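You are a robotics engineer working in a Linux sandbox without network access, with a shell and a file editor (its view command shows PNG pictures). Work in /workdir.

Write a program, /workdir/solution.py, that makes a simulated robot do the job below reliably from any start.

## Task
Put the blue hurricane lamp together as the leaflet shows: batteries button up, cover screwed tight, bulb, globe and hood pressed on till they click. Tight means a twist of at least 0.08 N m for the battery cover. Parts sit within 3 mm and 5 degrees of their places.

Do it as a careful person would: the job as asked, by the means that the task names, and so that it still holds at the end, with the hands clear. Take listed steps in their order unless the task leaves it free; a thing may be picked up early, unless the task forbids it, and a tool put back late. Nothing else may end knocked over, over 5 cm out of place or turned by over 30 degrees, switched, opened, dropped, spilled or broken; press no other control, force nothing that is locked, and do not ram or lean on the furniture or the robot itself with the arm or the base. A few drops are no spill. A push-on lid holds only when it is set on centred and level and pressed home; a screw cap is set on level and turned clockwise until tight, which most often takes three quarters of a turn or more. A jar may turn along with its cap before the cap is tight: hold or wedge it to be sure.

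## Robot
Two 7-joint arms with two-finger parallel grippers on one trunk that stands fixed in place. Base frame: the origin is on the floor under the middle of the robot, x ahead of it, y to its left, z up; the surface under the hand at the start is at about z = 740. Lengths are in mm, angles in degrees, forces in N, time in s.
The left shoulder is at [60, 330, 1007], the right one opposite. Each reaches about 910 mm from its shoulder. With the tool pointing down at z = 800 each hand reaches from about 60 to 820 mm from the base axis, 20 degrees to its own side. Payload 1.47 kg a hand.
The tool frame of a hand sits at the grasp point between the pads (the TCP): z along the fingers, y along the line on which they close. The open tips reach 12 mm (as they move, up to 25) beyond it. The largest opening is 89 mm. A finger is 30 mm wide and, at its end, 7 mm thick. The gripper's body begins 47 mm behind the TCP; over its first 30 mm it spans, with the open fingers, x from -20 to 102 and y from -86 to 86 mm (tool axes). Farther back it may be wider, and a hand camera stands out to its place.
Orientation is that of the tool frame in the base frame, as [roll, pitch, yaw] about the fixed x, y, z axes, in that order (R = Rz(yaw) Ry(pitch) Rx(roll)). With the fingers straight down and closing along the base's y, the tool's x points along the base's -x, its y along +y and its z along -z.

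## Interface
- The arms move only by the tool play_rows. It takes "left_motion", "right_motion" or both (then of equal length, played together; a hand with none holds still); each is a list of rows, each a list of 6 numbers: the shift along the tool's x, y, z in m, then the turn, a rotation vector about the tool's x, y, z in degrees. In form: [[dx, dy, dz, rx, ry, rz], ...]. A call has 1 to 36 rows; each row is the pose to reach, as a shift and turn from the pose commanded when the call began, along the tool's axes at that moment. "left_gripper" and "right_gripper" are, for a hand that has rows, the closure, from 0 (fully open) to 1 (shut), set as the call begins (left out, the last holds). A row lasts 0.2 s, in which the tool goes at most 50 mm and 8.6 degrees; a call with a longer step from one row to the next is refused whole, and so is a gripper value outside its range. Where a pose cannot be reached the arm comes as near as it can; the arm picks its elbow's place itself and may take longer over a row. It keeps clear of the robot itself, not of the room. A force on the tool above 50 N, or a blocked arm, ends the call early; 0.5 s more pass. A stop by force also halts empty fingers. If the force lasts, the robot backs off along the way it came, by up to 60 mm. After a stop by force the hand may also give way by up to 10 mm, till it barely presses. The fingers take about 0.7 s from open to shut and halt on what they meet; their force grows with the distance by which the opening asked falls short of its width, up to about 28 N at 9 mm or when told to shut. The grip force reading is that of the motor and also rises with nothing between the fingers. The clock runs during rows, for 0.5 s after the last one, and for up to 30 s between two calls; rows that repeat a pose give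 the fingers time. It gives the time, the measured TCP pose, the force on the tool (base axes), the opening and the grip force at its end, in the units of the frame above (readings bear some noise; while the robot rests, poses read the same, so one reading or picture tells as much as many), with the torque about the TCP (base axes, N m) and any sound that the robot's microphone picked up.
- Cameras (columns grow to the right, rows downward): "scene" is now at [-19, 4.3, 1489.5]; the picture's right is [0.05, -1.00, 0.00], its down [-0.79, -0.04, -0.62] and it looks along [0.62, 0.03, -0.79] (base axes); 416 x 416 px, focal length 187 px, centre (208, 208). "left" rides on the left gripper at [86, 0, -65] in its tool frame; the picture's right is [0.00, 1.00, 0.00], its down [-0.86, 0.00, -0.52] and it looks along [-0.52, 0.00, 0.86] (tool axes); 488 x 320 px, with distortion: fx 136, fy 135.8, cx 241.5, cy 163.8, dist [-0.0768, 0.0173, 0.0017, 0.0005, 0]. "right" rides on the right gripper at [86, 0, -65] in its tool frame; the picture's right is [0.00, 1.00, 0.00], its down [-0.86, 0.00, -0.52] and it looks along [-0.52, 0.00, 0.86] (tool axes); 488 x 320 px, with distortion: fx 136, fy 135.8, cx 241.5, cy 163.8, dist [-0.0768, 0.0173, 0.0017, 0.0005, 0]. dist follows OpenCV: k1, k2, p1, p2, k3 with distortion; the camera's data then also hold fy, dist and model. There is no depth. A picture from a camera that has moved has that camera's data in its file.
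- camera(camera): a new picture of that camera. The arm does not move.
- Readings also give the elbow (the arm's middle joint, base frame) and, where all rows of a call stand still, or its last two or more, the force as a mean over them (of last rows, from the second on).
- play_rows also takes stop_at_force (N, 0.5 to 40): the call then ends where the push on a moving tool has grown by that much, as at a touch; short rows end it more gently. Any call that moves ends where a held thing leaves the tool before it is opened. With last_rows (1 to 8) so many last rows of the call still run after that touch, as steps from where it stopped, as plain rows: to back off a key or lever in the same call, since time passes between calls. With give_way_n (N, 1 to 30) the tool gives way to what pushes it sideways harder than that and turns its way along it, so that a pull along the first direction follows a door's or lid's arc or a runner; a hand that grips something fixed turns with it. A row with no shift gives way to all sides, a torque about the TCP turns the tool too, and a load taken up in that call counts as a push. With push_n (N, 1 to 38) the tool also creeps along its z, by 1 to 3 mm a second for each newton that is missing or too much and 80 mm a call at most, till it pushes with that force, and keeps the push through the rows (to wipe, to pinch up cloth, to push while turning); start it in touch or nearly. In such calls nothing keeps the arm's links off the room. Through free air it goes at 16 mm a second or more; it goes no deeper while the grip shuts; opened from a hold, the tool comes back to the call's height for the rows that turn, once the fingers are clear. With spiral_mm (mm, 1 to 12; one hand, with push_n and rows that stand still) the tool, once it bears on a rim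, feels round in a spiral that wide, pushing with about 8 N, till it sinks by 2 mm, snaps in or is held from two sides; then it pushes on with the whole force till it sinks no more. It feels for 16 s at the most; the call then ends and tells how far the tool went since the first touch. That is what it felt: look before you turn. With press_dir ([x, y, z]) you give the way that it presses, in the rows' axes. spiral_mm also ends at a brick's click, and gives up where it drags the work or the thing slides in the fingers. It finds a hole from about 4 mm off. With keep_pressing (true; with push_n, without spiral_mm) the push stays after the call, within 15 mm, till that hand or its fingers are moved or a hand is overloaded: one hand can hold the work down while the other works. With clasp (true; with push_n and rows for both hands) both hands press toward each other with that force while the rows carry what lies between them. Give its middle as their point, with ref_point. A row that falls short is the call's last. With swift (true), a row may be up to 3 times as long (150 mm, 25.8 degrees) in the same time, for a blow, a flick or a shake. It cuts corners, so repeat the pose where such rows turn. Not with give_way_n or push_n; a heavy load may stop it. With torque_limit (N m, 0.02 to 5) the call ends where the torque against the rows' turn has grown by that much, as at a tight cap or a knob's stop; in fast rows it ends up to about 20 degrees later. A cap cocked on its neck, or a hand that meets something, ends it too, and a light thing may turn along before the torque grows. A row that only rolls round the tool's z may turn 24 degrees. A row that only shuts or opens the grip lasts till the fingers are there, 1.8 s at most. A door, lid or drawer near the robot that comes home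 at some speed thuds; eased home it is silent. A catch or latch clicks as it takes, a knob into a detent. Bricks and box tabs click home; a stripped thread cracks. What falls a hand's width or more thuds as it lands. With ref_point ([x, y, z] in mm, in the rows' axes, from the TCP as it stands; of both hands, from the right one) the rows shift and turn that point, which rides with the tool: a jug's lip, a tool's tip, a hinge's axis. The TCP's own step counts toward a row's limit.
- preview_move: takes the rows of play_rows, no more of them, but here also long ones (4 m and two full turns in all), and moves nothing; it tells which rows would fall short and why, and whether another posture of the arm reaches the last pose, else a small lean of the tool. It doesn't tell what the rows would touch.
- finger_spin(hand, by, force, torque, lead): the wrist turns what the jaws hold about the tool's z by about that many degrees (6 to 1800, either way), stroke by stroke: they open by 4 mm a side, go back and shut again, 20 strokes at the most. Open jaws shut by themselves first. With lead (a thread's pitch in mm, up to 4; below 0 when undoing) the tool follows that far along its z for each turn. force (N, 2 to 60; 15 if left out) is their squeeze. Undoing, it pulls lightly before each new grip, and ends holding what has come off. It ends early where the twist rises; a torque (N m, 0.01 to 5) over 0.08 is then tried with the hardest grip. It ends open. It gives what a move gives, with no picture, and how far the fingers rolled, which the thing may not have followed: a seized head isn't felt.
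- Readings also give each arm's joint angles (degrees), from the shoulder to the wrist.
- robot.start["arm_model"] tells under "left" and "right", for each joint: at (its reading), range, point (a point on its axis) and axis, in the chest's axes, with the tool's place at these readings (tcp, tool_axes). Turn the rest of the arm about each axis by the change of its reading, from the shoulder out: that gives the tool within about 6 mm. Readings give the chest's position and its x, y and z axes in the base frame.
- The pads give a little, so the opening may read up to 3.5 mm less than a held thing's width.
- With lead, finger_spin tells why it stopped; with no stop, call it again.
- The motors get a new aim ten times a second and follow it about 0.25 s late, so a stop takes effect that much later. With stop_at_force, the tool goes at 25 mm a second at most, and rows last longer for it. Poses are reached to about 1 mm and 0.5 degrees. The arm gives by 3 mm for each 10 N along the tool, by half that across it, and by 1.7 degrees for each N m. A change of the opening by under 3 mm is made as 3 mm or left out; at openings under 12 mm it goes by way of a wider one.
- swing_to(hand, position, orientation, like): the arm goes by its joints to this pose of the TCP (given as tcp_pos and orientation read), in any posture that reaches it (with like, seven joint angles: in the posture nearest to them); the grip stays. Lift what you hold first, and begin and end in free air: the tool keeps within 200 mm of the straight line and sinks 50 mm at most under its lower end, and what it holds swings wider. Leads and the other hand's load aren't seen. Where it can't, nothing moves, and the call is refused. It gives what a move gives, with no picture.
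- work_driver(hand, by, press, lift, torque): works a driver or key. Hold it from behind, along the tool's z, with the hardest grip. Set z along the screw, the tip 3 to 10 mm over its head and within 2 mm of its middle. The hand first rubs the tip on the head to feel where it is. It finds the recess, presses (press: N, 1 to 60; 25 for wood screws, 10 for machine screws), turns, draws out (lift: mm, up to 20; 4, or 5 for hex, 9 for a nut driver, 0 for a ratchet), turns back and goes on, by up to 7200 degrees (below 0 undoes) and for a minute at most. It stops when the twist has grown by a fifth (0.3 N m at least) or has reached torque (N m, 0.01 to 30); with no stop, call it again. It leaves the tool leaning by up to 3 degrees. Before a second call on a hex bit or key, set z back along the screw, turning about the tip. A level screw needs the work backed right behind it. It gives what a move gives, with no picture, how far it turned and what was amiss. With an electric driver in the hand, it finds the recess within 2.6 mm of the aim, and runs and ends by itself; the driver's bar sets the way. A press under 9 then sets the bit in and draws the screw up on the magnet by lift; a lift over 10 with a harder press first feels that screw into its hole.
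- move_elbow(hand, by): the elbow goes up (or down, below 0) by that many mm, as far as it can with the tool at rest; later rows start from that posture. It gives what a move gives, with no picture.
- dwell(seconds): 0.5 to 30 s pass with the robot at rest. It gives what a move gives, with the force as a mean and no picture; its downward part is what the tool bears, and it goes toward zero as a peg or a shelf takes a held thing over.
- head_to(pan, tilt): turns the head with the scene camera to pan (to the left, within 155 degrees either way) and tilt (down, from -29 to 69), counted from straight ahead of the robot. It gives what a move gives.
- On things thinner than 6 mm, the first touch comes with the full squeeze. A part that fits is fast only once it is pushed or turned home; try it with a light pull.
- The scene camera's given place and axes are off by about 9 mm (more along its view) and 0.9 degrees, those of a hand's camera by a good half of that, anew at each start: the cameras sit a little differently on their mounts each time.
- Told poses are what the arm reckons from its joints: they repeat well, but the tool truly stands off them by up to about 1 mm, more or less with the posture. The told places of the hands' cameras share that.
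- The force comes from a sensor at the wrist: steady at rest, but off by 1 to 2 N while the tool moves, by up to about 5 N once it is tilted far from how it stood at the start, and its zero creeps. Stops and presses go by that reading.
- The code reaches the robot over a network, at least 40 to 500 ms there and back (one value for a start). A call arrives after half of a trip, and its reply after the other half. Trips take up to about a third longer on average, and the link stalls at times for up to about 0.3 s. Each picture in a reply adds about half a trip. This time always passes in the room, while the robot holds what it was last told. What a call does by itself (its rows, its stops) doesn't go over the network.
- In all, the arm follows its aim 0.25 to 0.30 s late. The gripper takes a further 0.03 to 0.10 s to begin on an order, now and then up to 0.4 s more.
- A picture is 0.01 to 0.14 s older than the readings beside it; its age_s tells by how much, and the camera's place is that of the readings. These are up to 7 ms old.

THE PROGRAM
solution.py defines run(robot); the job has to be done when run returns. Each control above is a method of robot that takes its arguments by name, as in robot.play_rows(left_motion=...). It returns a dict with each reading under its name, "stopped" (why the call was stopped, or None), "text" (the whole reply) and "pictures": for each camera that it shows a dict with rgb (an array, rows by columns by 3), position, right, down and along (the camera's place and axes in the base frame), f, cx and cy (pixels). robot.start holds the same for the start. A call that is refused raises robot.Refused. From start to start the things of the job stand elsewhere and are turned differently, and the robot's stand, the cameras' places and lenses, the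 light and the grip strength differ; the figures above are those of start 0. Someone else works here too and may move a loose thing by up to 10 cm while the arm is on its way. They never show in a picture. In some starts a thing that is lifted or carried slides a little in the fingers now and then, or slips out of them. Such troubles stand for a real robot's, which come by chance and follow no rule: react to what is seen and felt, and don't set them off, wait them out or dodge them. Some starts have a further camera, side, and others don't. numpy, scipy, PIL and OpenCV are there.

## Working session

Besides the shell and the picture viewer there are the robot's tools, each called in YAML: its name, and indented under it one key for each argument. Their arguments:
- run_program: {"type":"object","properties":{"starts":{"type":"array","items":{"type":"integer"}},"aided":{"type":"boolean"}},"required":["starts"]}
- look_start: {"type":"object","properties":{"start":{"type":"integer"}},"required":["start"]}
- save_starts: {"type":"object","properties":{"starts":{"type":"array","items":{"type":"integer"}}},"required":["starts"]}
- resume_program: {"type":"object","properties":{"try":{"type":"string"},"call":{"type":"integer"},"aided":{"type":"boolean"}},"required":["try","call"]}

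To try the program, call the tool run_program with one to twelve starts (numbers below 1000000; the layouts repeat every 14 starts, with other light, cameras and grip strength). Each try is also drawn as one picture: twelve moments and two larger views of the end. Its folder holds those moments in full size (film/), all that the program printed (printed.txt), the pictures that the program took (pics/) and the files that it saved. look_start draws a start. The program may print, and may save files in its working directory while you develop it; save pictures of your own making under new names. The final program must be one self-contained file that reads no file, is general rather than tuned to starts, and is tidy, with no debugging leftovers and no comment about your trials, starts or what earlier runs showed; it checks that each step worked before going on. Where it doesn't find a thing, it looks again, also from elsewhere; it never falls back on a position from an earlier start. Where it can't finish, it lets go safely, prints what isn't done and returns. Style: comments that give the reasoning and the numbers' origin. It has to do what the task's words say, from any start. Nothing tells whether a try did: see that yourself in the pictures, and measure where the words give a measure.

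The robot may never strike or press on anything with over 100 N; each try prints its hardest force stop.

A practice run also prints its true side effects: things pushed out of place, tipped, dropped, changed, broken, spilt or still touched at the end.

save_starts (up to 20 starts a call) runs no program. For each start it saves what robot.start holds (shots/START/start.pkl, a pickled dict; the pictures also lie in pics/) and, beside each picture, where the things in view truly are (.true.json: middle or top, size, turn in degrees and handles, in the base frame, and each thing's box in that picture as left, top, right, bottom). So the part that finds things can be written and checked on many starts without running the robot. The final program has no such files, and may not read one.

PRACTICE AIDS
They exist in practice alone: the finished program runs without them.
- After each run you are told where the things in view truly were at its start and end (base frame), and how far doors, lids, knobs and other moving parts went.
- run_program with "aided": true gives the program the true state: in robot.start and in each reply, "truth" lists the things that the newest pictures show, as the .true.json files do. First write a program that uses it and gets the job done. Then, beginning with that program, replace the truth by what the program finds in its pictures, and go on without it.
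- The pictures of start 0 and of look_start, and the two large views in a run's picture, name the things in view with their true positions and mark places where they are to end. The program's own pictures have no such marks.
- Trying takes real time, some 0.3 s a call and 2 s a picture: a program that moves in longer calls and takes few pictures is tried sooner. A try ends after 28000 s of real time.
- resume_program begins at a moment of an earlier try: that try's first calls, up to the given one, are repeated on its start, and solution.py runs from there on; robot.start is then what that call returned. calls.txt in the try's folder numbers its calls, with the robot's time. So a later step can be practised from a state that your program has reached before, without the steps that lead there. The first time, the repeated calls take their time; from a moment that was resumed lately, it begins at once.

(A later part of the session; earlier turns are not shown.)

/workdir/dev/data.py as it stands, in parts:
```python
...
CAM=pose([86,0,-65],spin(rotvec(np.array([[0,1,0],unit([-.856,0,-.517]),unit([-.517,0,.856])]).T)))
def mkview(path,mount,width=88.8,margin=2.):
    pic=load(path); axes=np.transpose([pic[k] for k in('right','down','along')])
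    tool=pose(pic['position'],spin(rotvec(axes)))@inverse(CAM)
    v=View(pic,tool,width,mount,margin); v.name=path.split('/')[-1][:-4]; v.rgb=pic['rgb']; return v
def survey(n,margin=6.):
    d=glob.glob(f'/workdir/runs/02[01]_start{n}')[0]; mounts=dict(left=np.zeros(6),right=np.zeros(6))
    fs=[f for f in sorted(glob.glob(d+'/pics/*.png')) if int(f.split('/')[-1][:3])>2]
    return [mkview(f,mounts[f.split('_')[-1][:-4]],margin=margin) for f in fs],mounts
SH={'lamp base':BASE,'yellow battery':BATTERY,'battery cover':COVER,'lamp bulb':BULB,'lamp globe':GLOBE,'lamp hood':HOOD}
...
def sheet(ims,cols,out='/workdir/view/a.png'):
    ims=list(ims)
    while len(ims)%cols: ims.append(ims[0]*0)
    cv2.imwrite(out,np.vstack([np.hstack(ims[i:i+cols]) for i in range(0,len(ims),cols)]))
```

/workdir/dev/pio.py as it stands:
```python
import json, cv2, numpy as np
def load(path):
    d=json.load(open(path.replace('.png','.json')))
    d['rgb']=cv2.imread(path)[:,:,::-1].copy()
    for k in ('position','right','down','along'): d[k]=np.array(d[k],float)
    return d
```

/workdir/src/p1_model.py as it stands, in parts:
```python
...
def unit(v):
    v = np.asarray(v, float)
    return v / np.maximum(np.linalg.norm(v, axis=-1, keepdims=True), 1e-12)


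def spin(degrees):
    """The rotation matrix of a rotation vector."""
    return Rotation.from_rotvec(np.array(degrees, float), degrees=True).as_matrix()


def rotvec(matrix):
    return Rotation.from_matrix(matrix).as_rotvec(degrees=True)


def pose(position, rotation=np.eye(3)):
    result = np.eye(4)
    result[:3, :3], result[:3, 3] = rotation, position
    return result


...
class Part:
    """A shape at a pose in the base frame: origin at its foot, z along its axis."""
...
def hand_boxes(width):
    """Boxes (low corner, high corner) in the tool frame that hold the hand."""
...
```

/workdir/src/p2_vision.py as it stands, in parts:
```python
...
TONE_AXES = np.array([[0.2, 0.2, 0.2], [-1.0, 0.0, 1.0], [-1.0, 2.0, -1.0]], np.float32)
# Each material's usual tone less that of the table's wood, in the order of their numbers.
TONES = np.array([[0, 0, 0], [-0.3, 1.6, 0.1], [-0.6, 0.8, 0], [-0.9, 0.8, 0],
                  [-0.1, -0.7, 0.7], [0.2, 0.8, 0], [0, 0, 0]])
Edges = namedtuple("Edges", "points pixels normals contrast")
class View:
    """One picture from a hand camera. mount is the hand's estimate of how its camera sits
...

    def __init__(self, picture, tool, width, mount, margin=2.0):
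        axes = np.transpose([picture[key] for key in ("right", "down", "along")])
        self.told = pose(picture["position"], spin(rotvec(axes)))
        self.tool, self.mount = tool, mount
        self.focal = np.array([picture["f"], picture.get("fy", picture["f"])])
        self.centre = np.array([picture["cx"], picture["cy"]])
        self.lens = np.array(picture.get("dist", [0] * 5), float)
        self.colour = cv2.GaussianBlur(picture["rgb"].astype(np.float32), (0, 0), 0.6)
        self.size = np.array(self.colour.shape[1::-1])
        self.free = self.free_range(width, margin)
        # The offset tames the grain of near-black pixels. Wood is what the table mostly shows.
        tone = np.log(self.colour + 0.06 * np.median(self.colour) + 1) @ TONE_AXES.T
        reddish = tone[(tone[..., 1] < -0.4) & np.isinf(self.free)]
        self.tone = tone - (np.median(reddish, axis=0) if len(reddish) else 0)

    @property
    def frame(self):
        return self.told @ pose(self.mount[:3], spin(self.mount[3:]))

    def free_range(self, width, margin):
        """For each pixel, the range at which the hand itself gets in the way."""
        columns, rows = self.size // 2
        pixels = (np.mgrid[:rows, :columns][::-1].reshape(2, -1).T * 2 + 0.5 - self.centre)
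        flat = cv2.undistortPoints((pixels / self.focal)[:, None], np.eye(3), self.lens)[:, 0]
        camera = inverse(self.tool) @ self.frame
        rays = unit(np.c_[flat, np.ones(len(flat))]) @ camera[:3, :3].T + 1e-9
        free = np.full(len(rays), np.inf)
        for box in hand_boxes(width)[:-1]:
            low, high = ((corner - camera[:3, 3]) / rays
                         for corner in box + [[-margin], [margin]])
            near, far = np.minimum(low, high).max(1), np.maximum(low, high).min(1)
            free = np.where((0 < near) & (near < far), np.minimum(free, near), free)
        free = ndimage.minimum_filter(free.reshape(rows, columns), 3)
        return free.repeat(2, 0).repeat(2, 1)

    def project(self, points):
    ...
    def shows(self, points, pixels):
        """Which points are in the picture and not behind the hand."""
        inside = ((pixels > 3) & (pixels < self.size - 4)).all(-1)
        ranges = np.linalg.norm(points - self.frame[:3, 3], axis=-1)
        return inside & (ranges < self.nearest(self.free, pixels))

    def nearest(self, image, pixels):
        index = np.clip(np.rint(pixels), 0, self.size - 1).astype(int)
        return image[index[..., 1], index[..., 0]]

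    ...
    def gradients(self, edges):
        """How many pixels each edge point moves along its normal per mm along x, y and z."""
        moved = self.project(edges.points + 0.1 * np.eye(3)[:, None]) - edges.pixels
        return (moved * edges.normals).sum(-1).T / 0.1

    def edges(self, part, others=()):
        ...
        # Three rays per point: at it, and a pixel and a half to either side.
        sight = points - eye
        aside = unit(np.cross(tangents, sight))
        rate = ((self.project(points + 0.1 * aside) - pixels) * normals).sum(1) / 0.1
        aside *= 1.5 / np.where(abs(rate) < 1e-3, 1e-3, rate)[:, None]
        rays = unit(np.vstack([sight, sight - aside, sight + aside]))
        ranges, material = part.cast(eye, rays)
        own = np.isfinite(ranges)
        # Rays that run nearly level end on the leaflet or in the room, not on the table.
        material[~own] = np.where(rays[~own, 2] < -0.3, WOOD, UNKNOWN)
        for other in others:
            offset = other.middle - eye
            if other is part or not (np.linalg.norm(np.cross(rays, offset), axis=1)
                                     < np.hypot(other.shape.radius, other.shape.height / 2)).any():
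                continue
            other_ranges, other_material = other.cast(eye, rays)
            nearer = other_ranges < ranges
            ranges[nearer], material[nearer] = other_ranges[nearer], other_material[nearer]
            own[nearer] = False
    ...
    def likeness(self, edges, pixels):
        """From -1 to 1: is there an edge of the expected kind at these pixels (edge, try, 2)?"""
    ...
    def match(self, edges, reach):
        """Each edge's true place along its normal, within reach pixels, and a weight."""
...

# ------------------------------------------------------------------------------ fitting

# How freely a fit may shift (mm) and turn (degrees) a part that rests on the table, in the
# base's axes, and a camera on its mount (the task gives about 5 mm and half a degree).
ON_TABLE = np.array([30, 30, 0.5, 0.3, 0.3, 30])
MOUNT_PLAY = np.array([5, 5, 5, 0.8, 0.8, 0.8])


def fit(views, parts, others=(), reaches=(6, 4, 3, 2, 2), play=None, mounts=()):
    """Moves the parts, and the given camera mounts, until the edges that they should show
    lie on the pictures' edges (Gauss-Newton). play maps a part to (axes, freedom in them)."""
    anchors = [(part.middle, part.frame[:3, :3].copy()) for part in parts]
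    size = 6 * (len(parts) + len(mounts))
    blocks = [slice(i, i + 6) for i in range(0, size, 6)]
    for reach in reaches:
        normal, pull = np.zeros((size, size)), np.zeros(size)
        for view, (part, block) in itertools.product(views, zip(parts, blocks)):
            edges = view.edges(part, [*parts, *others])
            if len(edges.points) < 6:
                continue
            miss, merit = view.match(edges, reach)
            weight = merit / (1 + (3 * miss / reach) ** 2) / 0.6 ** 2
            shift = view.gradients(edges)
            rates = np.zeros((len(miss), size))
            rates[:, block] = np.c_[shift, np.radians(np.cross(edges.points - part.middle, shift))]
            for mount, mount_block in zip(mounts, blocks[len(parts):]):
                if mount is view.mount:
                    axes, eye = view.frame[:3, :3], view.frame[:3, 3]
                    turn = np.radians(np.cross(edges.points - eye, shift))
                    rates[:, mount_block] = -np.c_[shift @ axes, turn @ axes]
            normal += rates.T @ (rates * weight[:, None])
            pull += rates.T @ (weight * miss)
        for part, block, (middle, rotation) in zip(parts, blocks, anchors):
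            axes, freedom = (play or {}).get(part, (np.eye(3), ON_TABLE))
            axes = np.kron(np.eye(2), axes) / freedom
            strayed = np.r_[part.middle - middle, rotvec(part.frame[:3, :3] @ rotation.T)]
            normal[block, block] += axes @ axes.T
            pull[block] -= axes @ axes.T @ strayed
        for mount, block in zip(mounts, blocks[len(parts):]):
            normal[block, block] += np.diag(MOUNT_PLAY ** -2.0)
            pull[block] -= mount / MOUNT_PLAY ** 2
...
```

View /workdir/view/a.png

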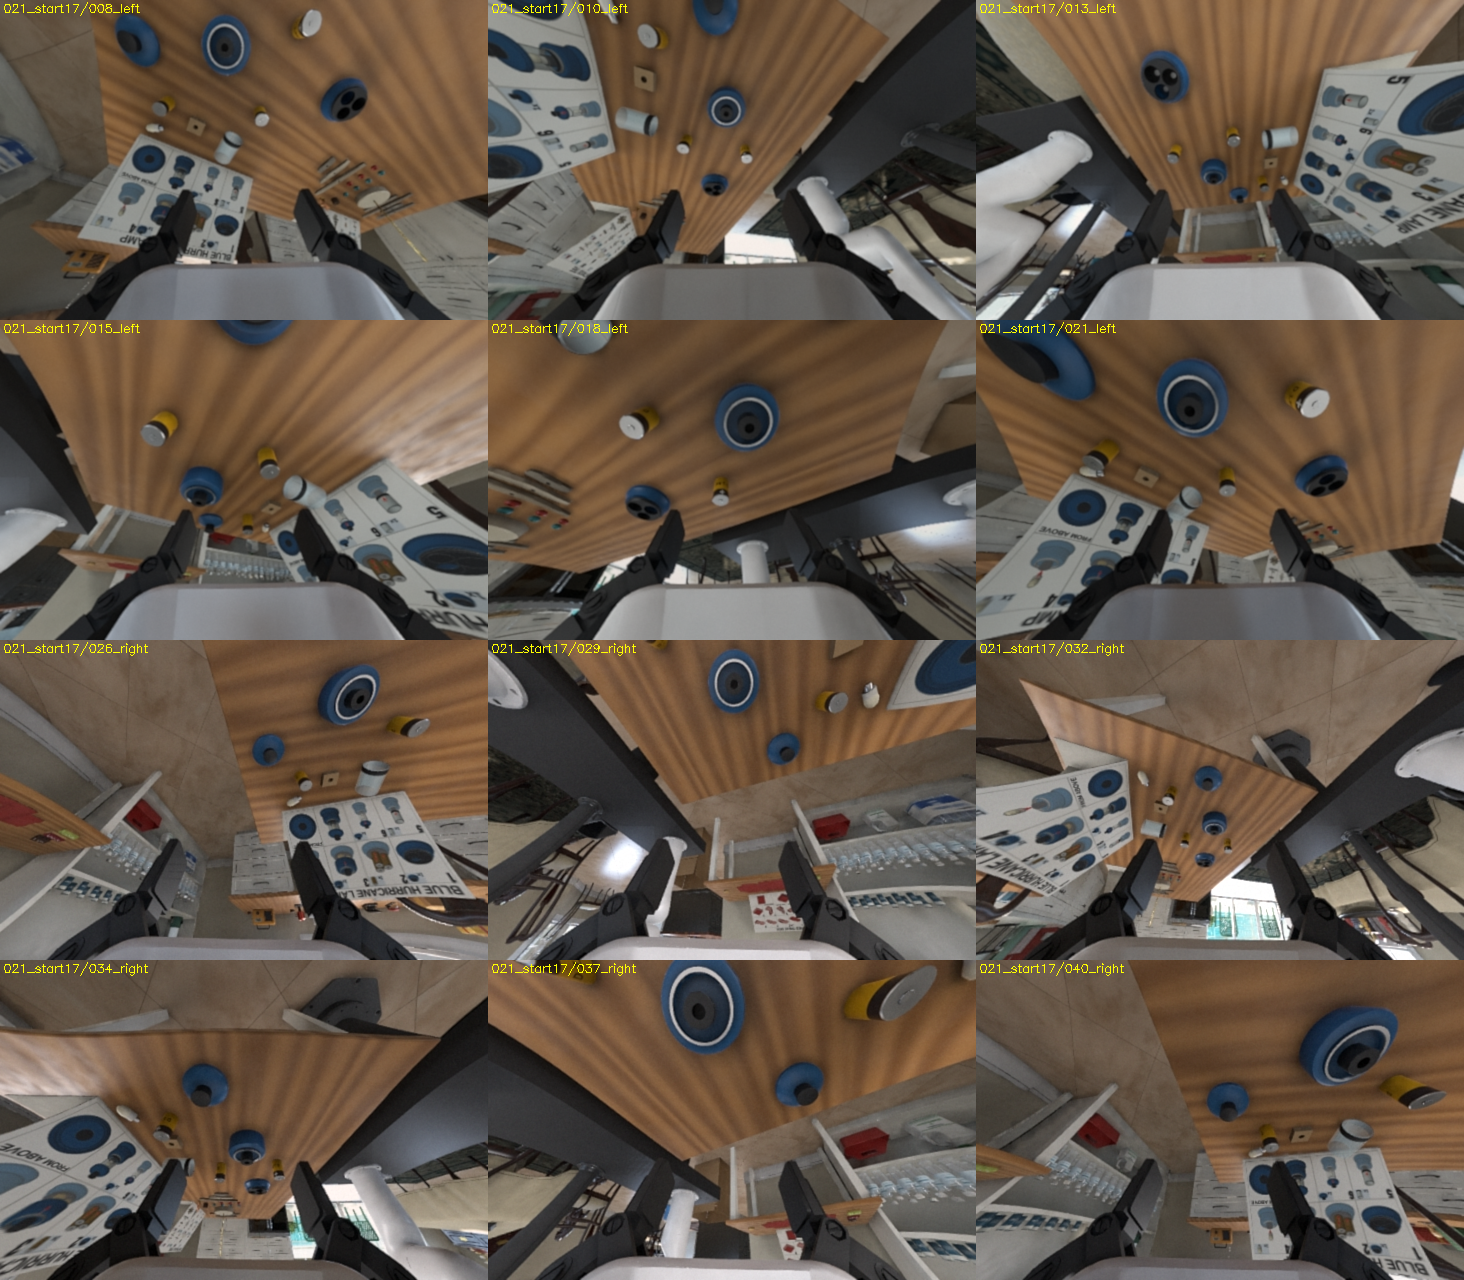

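```bash
cd /workdir && python3 - <<'EOF'
import re
s=open('src/p2_vision.py').read()
s=s.replace('''TONES = np.array([[0, 0, 0], [-0.3, 1.6, 0.1], [-0.6, 0.8, 0], [-0.9, 0.8, 0],
                  [-0.1, -0.7, 0.7], [0.2, 0.8, 0], [0, 0, 0]])''','''TONES = np.array([[0, 0, 0], [-0.3, 1.4, 0.05], [-0.45, 0.6, -0.05], [-1.1, 0.7, -0.05],
                  [-0.35, -1.2, 1.15], [0.3, 0.6, 0], [0, 0, 0]])''')
s=s.replace('''    def __init__(self, picture, tool, width, mount, margin=2.0):''','''    def __init__(self, picture, tool, width, mount):''')
s=s.replace("self.tool, self.mount = tool, mount","self.tool, self.width, self.mount = tool, width, mount")
s=s.replace("self.free = self.free_range(width, margin)","self.mask_hand()")
s=s.replace("tone[..., 1] < -0.4","tone[..., 1] < -0.3")
s=s.replace('''    def free_range(self, width, margin):
        """For each pixel, the range at which the hand itself gets in the way."""''','''    def mask_hand(self):
        """Works out, for each pixel, the range at which the hand itself gets in the way."""''')
s=s.replace('''        for box in hand_boxes(width)[:-1]:
            low, high = ((corner - camera[:3, 3]) / rays
                         for corner in box + [[-margin], [margin]])
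''','''        for box in hand_boxes(self.width)[:-1]:
            low, high = ((corner - camera[:3, 3]) / rays for corner in box)
''')
s=s.replace("        return free.repeat(2, 0).repeat(2, 1)","        self.free = free.repeat(2, 0).repeat(2, 1)")
s=s.replace('''        # Rays that run nearly level end on the leaflet or in the room, not on the table.
        material[~own] = np.where(rays[~own, 2] < -0.3, WOOD, UNKNOWN)
''','''        # A ray that misses ends on the table, unless it runs nearly level or meets the hand.
        hand = self.nearest(self.free, np.vstack([pixels + k * normals for k in (0, -1.5, 1.5)]))
        material[~own] = np.where((rays[:, 2] < -0.3) & np.isinf(hand), WOOD, UNKNOWN)[~own]
''')
i=s.index('# ------------------------------------------------------------------------------ fitting')
s=s[:i]+'''# ------------------------------------------------------------------------------ fitting

# How freely a fit may shift (mm) and turn (degrees) things: a part that rests on the table
# (base axes), a camera on its mount (the task gives 5 mm, more along the view, and half a
# degree), and each single picture (the arm stands up to 1 mm off its told pose).
ON_TABLE = np.array([30, 30, 0.7, 0.3, 0.3, 30])
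MOUNT_PLAY = np.array([5, 5, 10, 0.8, 0.8, 0.8])
PICTURE_PLAY = np.array([0.7, 0.7, 0.7, 0.1, 0.1, 0.1])
EDGE_NOISE = 0.6  # pixels


def fit(views, parts, others=(), reaches=(6, 4, 3, 2, 2), play=None, mounts=()):
    """Moves the parts, and the given camera mounts, until the edges that they should show
    lie on the pictures' edges (Gauss-Newton; one round per reach, in pixels, of the search
    for those edges). play maps a part to (axes, its freedom in these axes)."""
    anchors = [(part.middle, part.frame[:3, :3].copy()) for part in parts]
    size = 6 * (len(parts) + len(mounts))
    blocks = [slice(i, i + 6) for i in range(0, size, 6)]
    for reach in reaches:
        # The normal equations; the last column holds their right-hand side.
        system = np.zeros((size, size + 1))
        for view in views:
            axes, eye = view.frame[:3, :3], view.frame[:3, 3]
            own = np.diag(np.r_[np.zeros(size + 1), PICTURE_PLAY ** -2])
            for part, block in zip(parts, blocks):
                edges = view.edges(part, [*parts, *others])
                if len(edges.points) < 6:
                    continue
                miss, merit = view.match(edges, reach)
                shift = view.gradients(edges)
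                rows = np.zeros((len(miss), size + 7))
                rows[:, size] = miss
                rows[:, block] = np.c_[shift, np.radians(np.cross(edges.points - part.middle, shift))]
                rows[:, -6:] = -np.c_[shift @ axes,
                                      np.radians(np.cross(edges.points - eye, shift)) @ axes]
                for mount, mount_block in zip(mounts, blocks[len(parts):]):
                    rows[:, mount_block] = rows[:, -6:] * (mount is view.mount)
                weight = merit / (1 + (3 * miss / reach) ** 2) / EDGE_NOISE ** 2
                own += rows.T @ (rows * weight[:, None])
            # The picture's own pose error (the last six unknowns) is eliminated here.
            system += own[:size, :-6] - own[:size, -6:] @ np.linalg.solve(own[-6:, -6:], own[-6:, :-6])
        for part, block, (middle, rotation) in zip(parts, blocks, anchors):
            axes, freedom = (play or {}).get(part, (np.eye(3), ON_TABLE))
            axes = np.kron(np.eye(2), axes) / freedom
            strayed = np.r_[part.middle - middle, rotvec(part.frame[:3, :3] @ rotation.T)]
            system[block, block] += axes @ axes.T
            system[block, size] -= axes @ axes.T @ strayed
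        for mount, block in zip(mounts, blocks[len(parts):]):
            system[block, block] += np.diag(MOUNT_PLAY ** -2.0)
            system[block, size] -= mount / MOUNT_PLAY ** 2
        steps = np.linalg.solve(system[:, :size], system[:, size]).reshape(-1, 6)
        for part, step in zip(parts, steps):
            middle = part.middle
            part.frame = pose(middle + step[:3], spin(step[3:])) @ pose(-middle) @ part.frame
        for mount, step in zip(mounts, steps[len(parts):]):
            mount += step


def agreement(views, part, others=()):
    """How much of the part's outline the pictures bear out (0 where they hardly show it)."""
    scores = [np.zeros(8)]
    for view in views:
        edges = view.edges(part, others)
        scores.append(view.likeness(edges, edges.pixels[:, None])[:, 0])
    return np.concatenate(scores).mean()
'''
open('src/p2_vision.py','w').write(s)
d=open('dev/data.py').read()
d=d.replace("def mkview(path,mount,width=88.8,margin=2.):","def mkview(path,mount,width=88.8):").replace("View(pic,tool,width,mount,margin)","View(pic,tool,width,mount)").replace("def survey(n,margin=6.):","def survey(n):").replace(",margin=margin","")
open('dev/data.py','w').write(d)
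EOF
cat > dev/t4.py <<'EOF'
from data import *
import pickle
ref=pickle.load(open('/workdir/dev/ref.pkl','rb')); NS={s.name:s for s in SH.values()}
new={}
for n in range(14,28):
    out=[]
    for sel in ('all','high'):
        views,mounts=survey(n)
        for h in mounts: mounts[h][:]=ref[n][0][h]
        for v in views: v.mask_hand()
        if sel=='high': views=[v for v in views if v.tool[2,3]>1000]
        parts=[Part(NS[k],f.copy()) for k,f in ref[n][1]]
        fit(views,parts,reaches=(4,3,2,2,2),mounts=list(mounts.values()))
        out.append((mounts,parts))
    new[n]=(out[0][0],[(p.shape.name,p.frame) for p in out[0][1]])
    print(n,*[out[1][0][h]-out[0][0][h] for h in mounts],'| ref',*[np.abs(ref[n][0][h]-out[0][0][h])[:3].max().round(1) for h in mounts])
pickle.dump(new,open('/workdir/dev/ref2.pkl','wb'))
EOF
cd dev && time python3 t4.py
```

```text
14 [-0.97 -0.59 -0.16 -0.07  0.09  0.12] [-0.44 -0.25  0.31  0.02  0.02  0.1 ] | ref 0.8 0.0
15 [ 0.96 -0.41 -0.59 -0.07 -0.09 -0.08] [ 0.05 -0.26 -1.11 -0.06 -0.05  0.05] | ref 0.8 0.9
16 [-0.44 -0.02 -0.81 -0.04  0.09  0.01] [-0.    0.58 -0.74  0.04 -0.    0.03] | ref 1.3 1.0
17 [-0.28 -0.34 -0.76 -0.09  0.07  0.  ] [-0.32 -0.65 -0.53 -0.11  0.06  0.04] | ref 1.5 1.4
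18 [-0.13 -0.03 -0.32 -0.03  0.03  0.04] [-0.44 -1.2  -0.24 -0.16  0.07  0.09] | ref 0.9 1.4
19 [-0.91 -0.6   0.27 -0.05  0.17  0.01] [ 0.51 -0.15  0.19  0.03 -0.04 -0.04] | ref 1.6 1.1
20 [ 0.74  0.13  0.37  0.02 -0.11 -0.02] [ 0.05 -0.41 -0.05 -0.02 -0.02  0.05] | ref 1.2 0.9
21 [ 0.46 -0.24 -0.32 -0.05 -0.02 -0.02] [-0.25 -0.65 -0.67 -0.11  0.05  0.04] | ref 1.4 1.0
22 [-0.31 -0.4   0.44 -0.05 -0.01  0.06] [ 0.43 -0.2   0.58 -0.01 -0.05  0.06] | ref 3.5 2.3
23 [-0.32 -0.4  -0.32 -0.08  0.01  0.1 ] [-0.24 -0.99 -0.3  -0.13  0.02  0.09] | ref 1.2 0.9
24 [-0.38 -0.19  0.05 -0.02  0.07  0.04] [-0.4  -0.8  -0.21 -0.11  0.07  0.03] | ref 0.6 0.6
25 [ 0.81 -0.58 -0.1  -0.08 -0.15 -0.02] [-0.47 -0.2   0.07  0.01  0.05  0.1 ] | ref 0.7 0.5
26 [-0.23  0.02 -0.    0.    0.05  0.02] [-0.55 -1.58  0.09 -0.14  0.08  0.08] | ref 0.7 0.9
27 [-0.91 -0.54 -0.52 -0.1   0.13  0.04] [ 0.02 -0.51  0.06 -0.06  0.01  0.03] | ref 1.9 1.3
real	0m56.242s
user	1m5.143s
sys	0m0.391s
```

```bash
cd /workdir && cat > dev/t5.py <<'EOF'
from data import *
import pickle
ref=pickle.load(open('/workdir/dev/ref2.pkl','rb')); NS={s.name:s for s in SH.values()}
xs=np.arange(1050,150,-3.); ys=np.arange(750,-450,-3.)
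G=np.stack(np.meshgrid(xs,ys,[TABLE],indexing='ij'),-1).reshape(-1,3)
ims=[]
for n in map(int,sys.argv[1:]):
    views,mounts=survey(n)
    for h in mounts: mounts[h][:]=ref[n][0][h]
    for v in views: v.mask_hand()
    cols=[];nw=[]
    for v in views:
        px=v.project(G); s=v.shows(G,px)&(unit(G-v.frame[:3,3])[:,2]<-.45)
        t=v.nearest(v.tone,px); c=v.nearest(v.colour,px)/np.median(v.colour)*110
        c[~s]=np.nan; cols.append(c); nw.append(np.where(s,(t[:,1]>.35)|(t[:,2]>.5),np.nan))
    import warnings; warnings.simplefilter('ignore')
    med=np.nan_to_num(np.nanmedian(cols,0)).clip(0,255).reshape(len(xs),len(ys),3)[...,::-1].astype(np.uint8)
    fr=np.nanmean(nw,0).reshape(len(xs),len(ys)); f=np.dstack([np.nan_to_num(fr,nan=.5)*255,np.nan_to_num(fr)*255,np.nan_to_num(fr)*255]).astype(np.uint8); f[fr==1]=(0,0,255)
    ims+= [med,f]
sheet(ims,4)
EOF
cd dev && python3 t5.py 15 17 20 25 18 26
```

```text
(no output)
```

View /workdir/view/a.png

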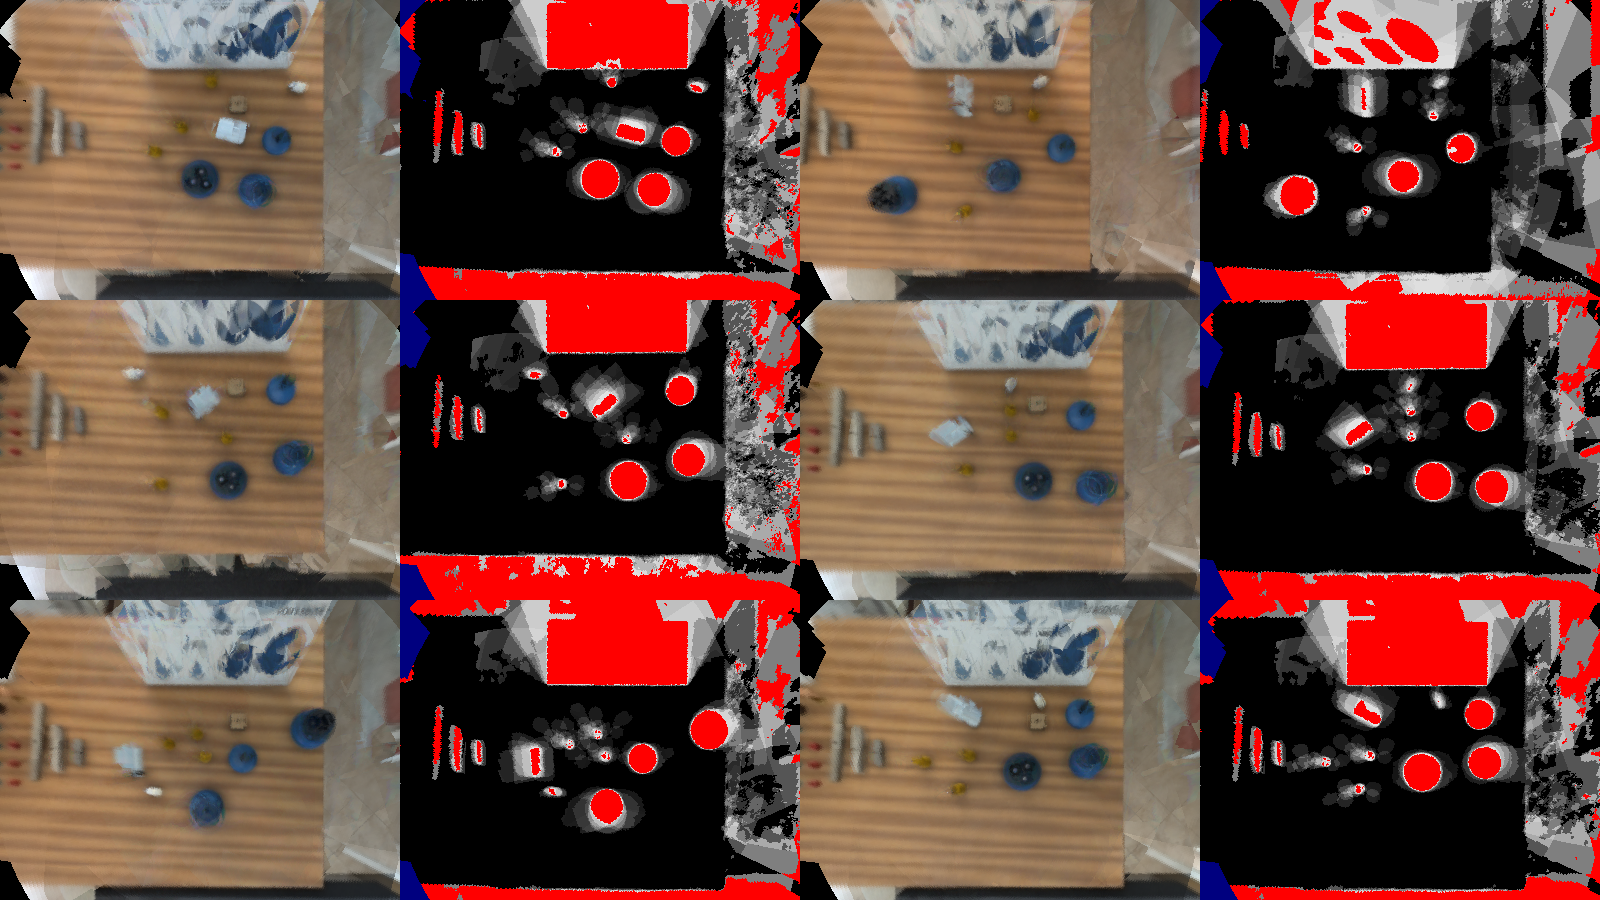

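```bash
cd /workdir && python3 - <<'EOF'
s=open('src/p2_vision.py').read()
a=s.index('        self.mask_hand()\n'); b=s.index('    @property\n    def frame')
s=s[:a]+'''        self.mask_hand()
        # The offset tames the grain of near-black pixels.
        self.tone = np.log(self.colour + 0.06 * np.median(self.colour) + 1) @ TONE_AXES.T
        # Wood is the reddish tone that fills most of the table's middle, in front of the robot.
        middle = np.mgrid[250:800:10, -100:500:10, TABLE:TABLE + 1].reshape(3, -1).T
        pixels = self.project(middle)
        steep = unit(middle - self.frame[:3, 3])[:, 2] < -0.4
        wood = self.nearest(self.tone, pixels[self.shows(middle, pixels) & steep])
        if (wood[:, 1] < -0.3).sum() < 30:
            wood = self.tone.reshape(-1, 3)
        self.tone -= np.median(wood[wood[:, 1] <= max(-0.3, wood[:, 1].min())], axis=0)

'''+s[b:]
open('src/p2_vision.py','w').write(s)
EOF
cat > dev/t5.py <<'EOF'
from data import *
import pickle, warnings; warnings.simplefilter('ignore')
ref=pickle.load(open('/workdir/dev/ref2.pkl','rb')); NS={s.name:s for s in SH.values()}
xs=np.arange(1050,150,-3.); ys=np.arange(750,-450,-3.)
G=np.stack(np.meshgrid(xs,ys,[TABLE+8],indexing='ij'),-1).reshape(-1,3)
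ims=[]
def sample(views,G):
    T=[]
    for v in views:
        px=v.project(G); s=v.shows(G,px)&(unit(G-v.frame[:3,3])[:,2]<-.4)
        t=v.nearest(v.tone,px).copy(); t[~s]=np.nan; T.append(t)
    return np.array(T)
for n in map(int,sys.argv[1:]):
    views,mounts=survey(n)
    for h in mounts: mounts[h][:]=ref[n][0][h]
    views=[v for v in views if v.tool[2,3]>1000]
    for v in views: v.mask_hand()
    T=sample(views,G)
    m=np.nanmedian(T[...,1],0).reshape(len(xs),len(ys))
    f=cv2.applyColorMap((np.nan_to_num(m,nan=-.2)*400+80).clip(0,255).astype(np.uint8),cv2.COLORMAP_TURBO); ims.append(f)
    fr=np.nanmean(np.where(np.isnan(T[...,1]),np.nan,T[...,1]>.35),0).reshape(len(xs),len(ys))>.8
    j=np.argmin(abs(ys-200)); col=fr[:,j-10:j+10].mean(1)>.7; i=10
    while col[i]: i+=1
    x0=xs[i]-8*.36; res=[]
    for ang in range(0,40,2):
        h=np.arange(10,200,3.); P=np.array([(x0+z*np.tan(np.radians(ang)),y,TABLE+z) for z in h for y in np.arange(50,300,3.)])
        res.append(np.nanmean(np.nanvar(sample(views,P)[...,:2],0)))
    print(n,x0,'lean',2*np.argmin(res))
sheet(ims,4)
EOF
cd dev && python3 t5.py 14 15 16 17 20 25 18 26
```

```text
14 786.12 lean 32
15 834.12 lean 32
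16 840.12 lean 30
17 840.12 lean 30
20 885.12 lean 32
25 837.12 lean 32
18 792.12 lean 30
26 786.12 lean 32
```

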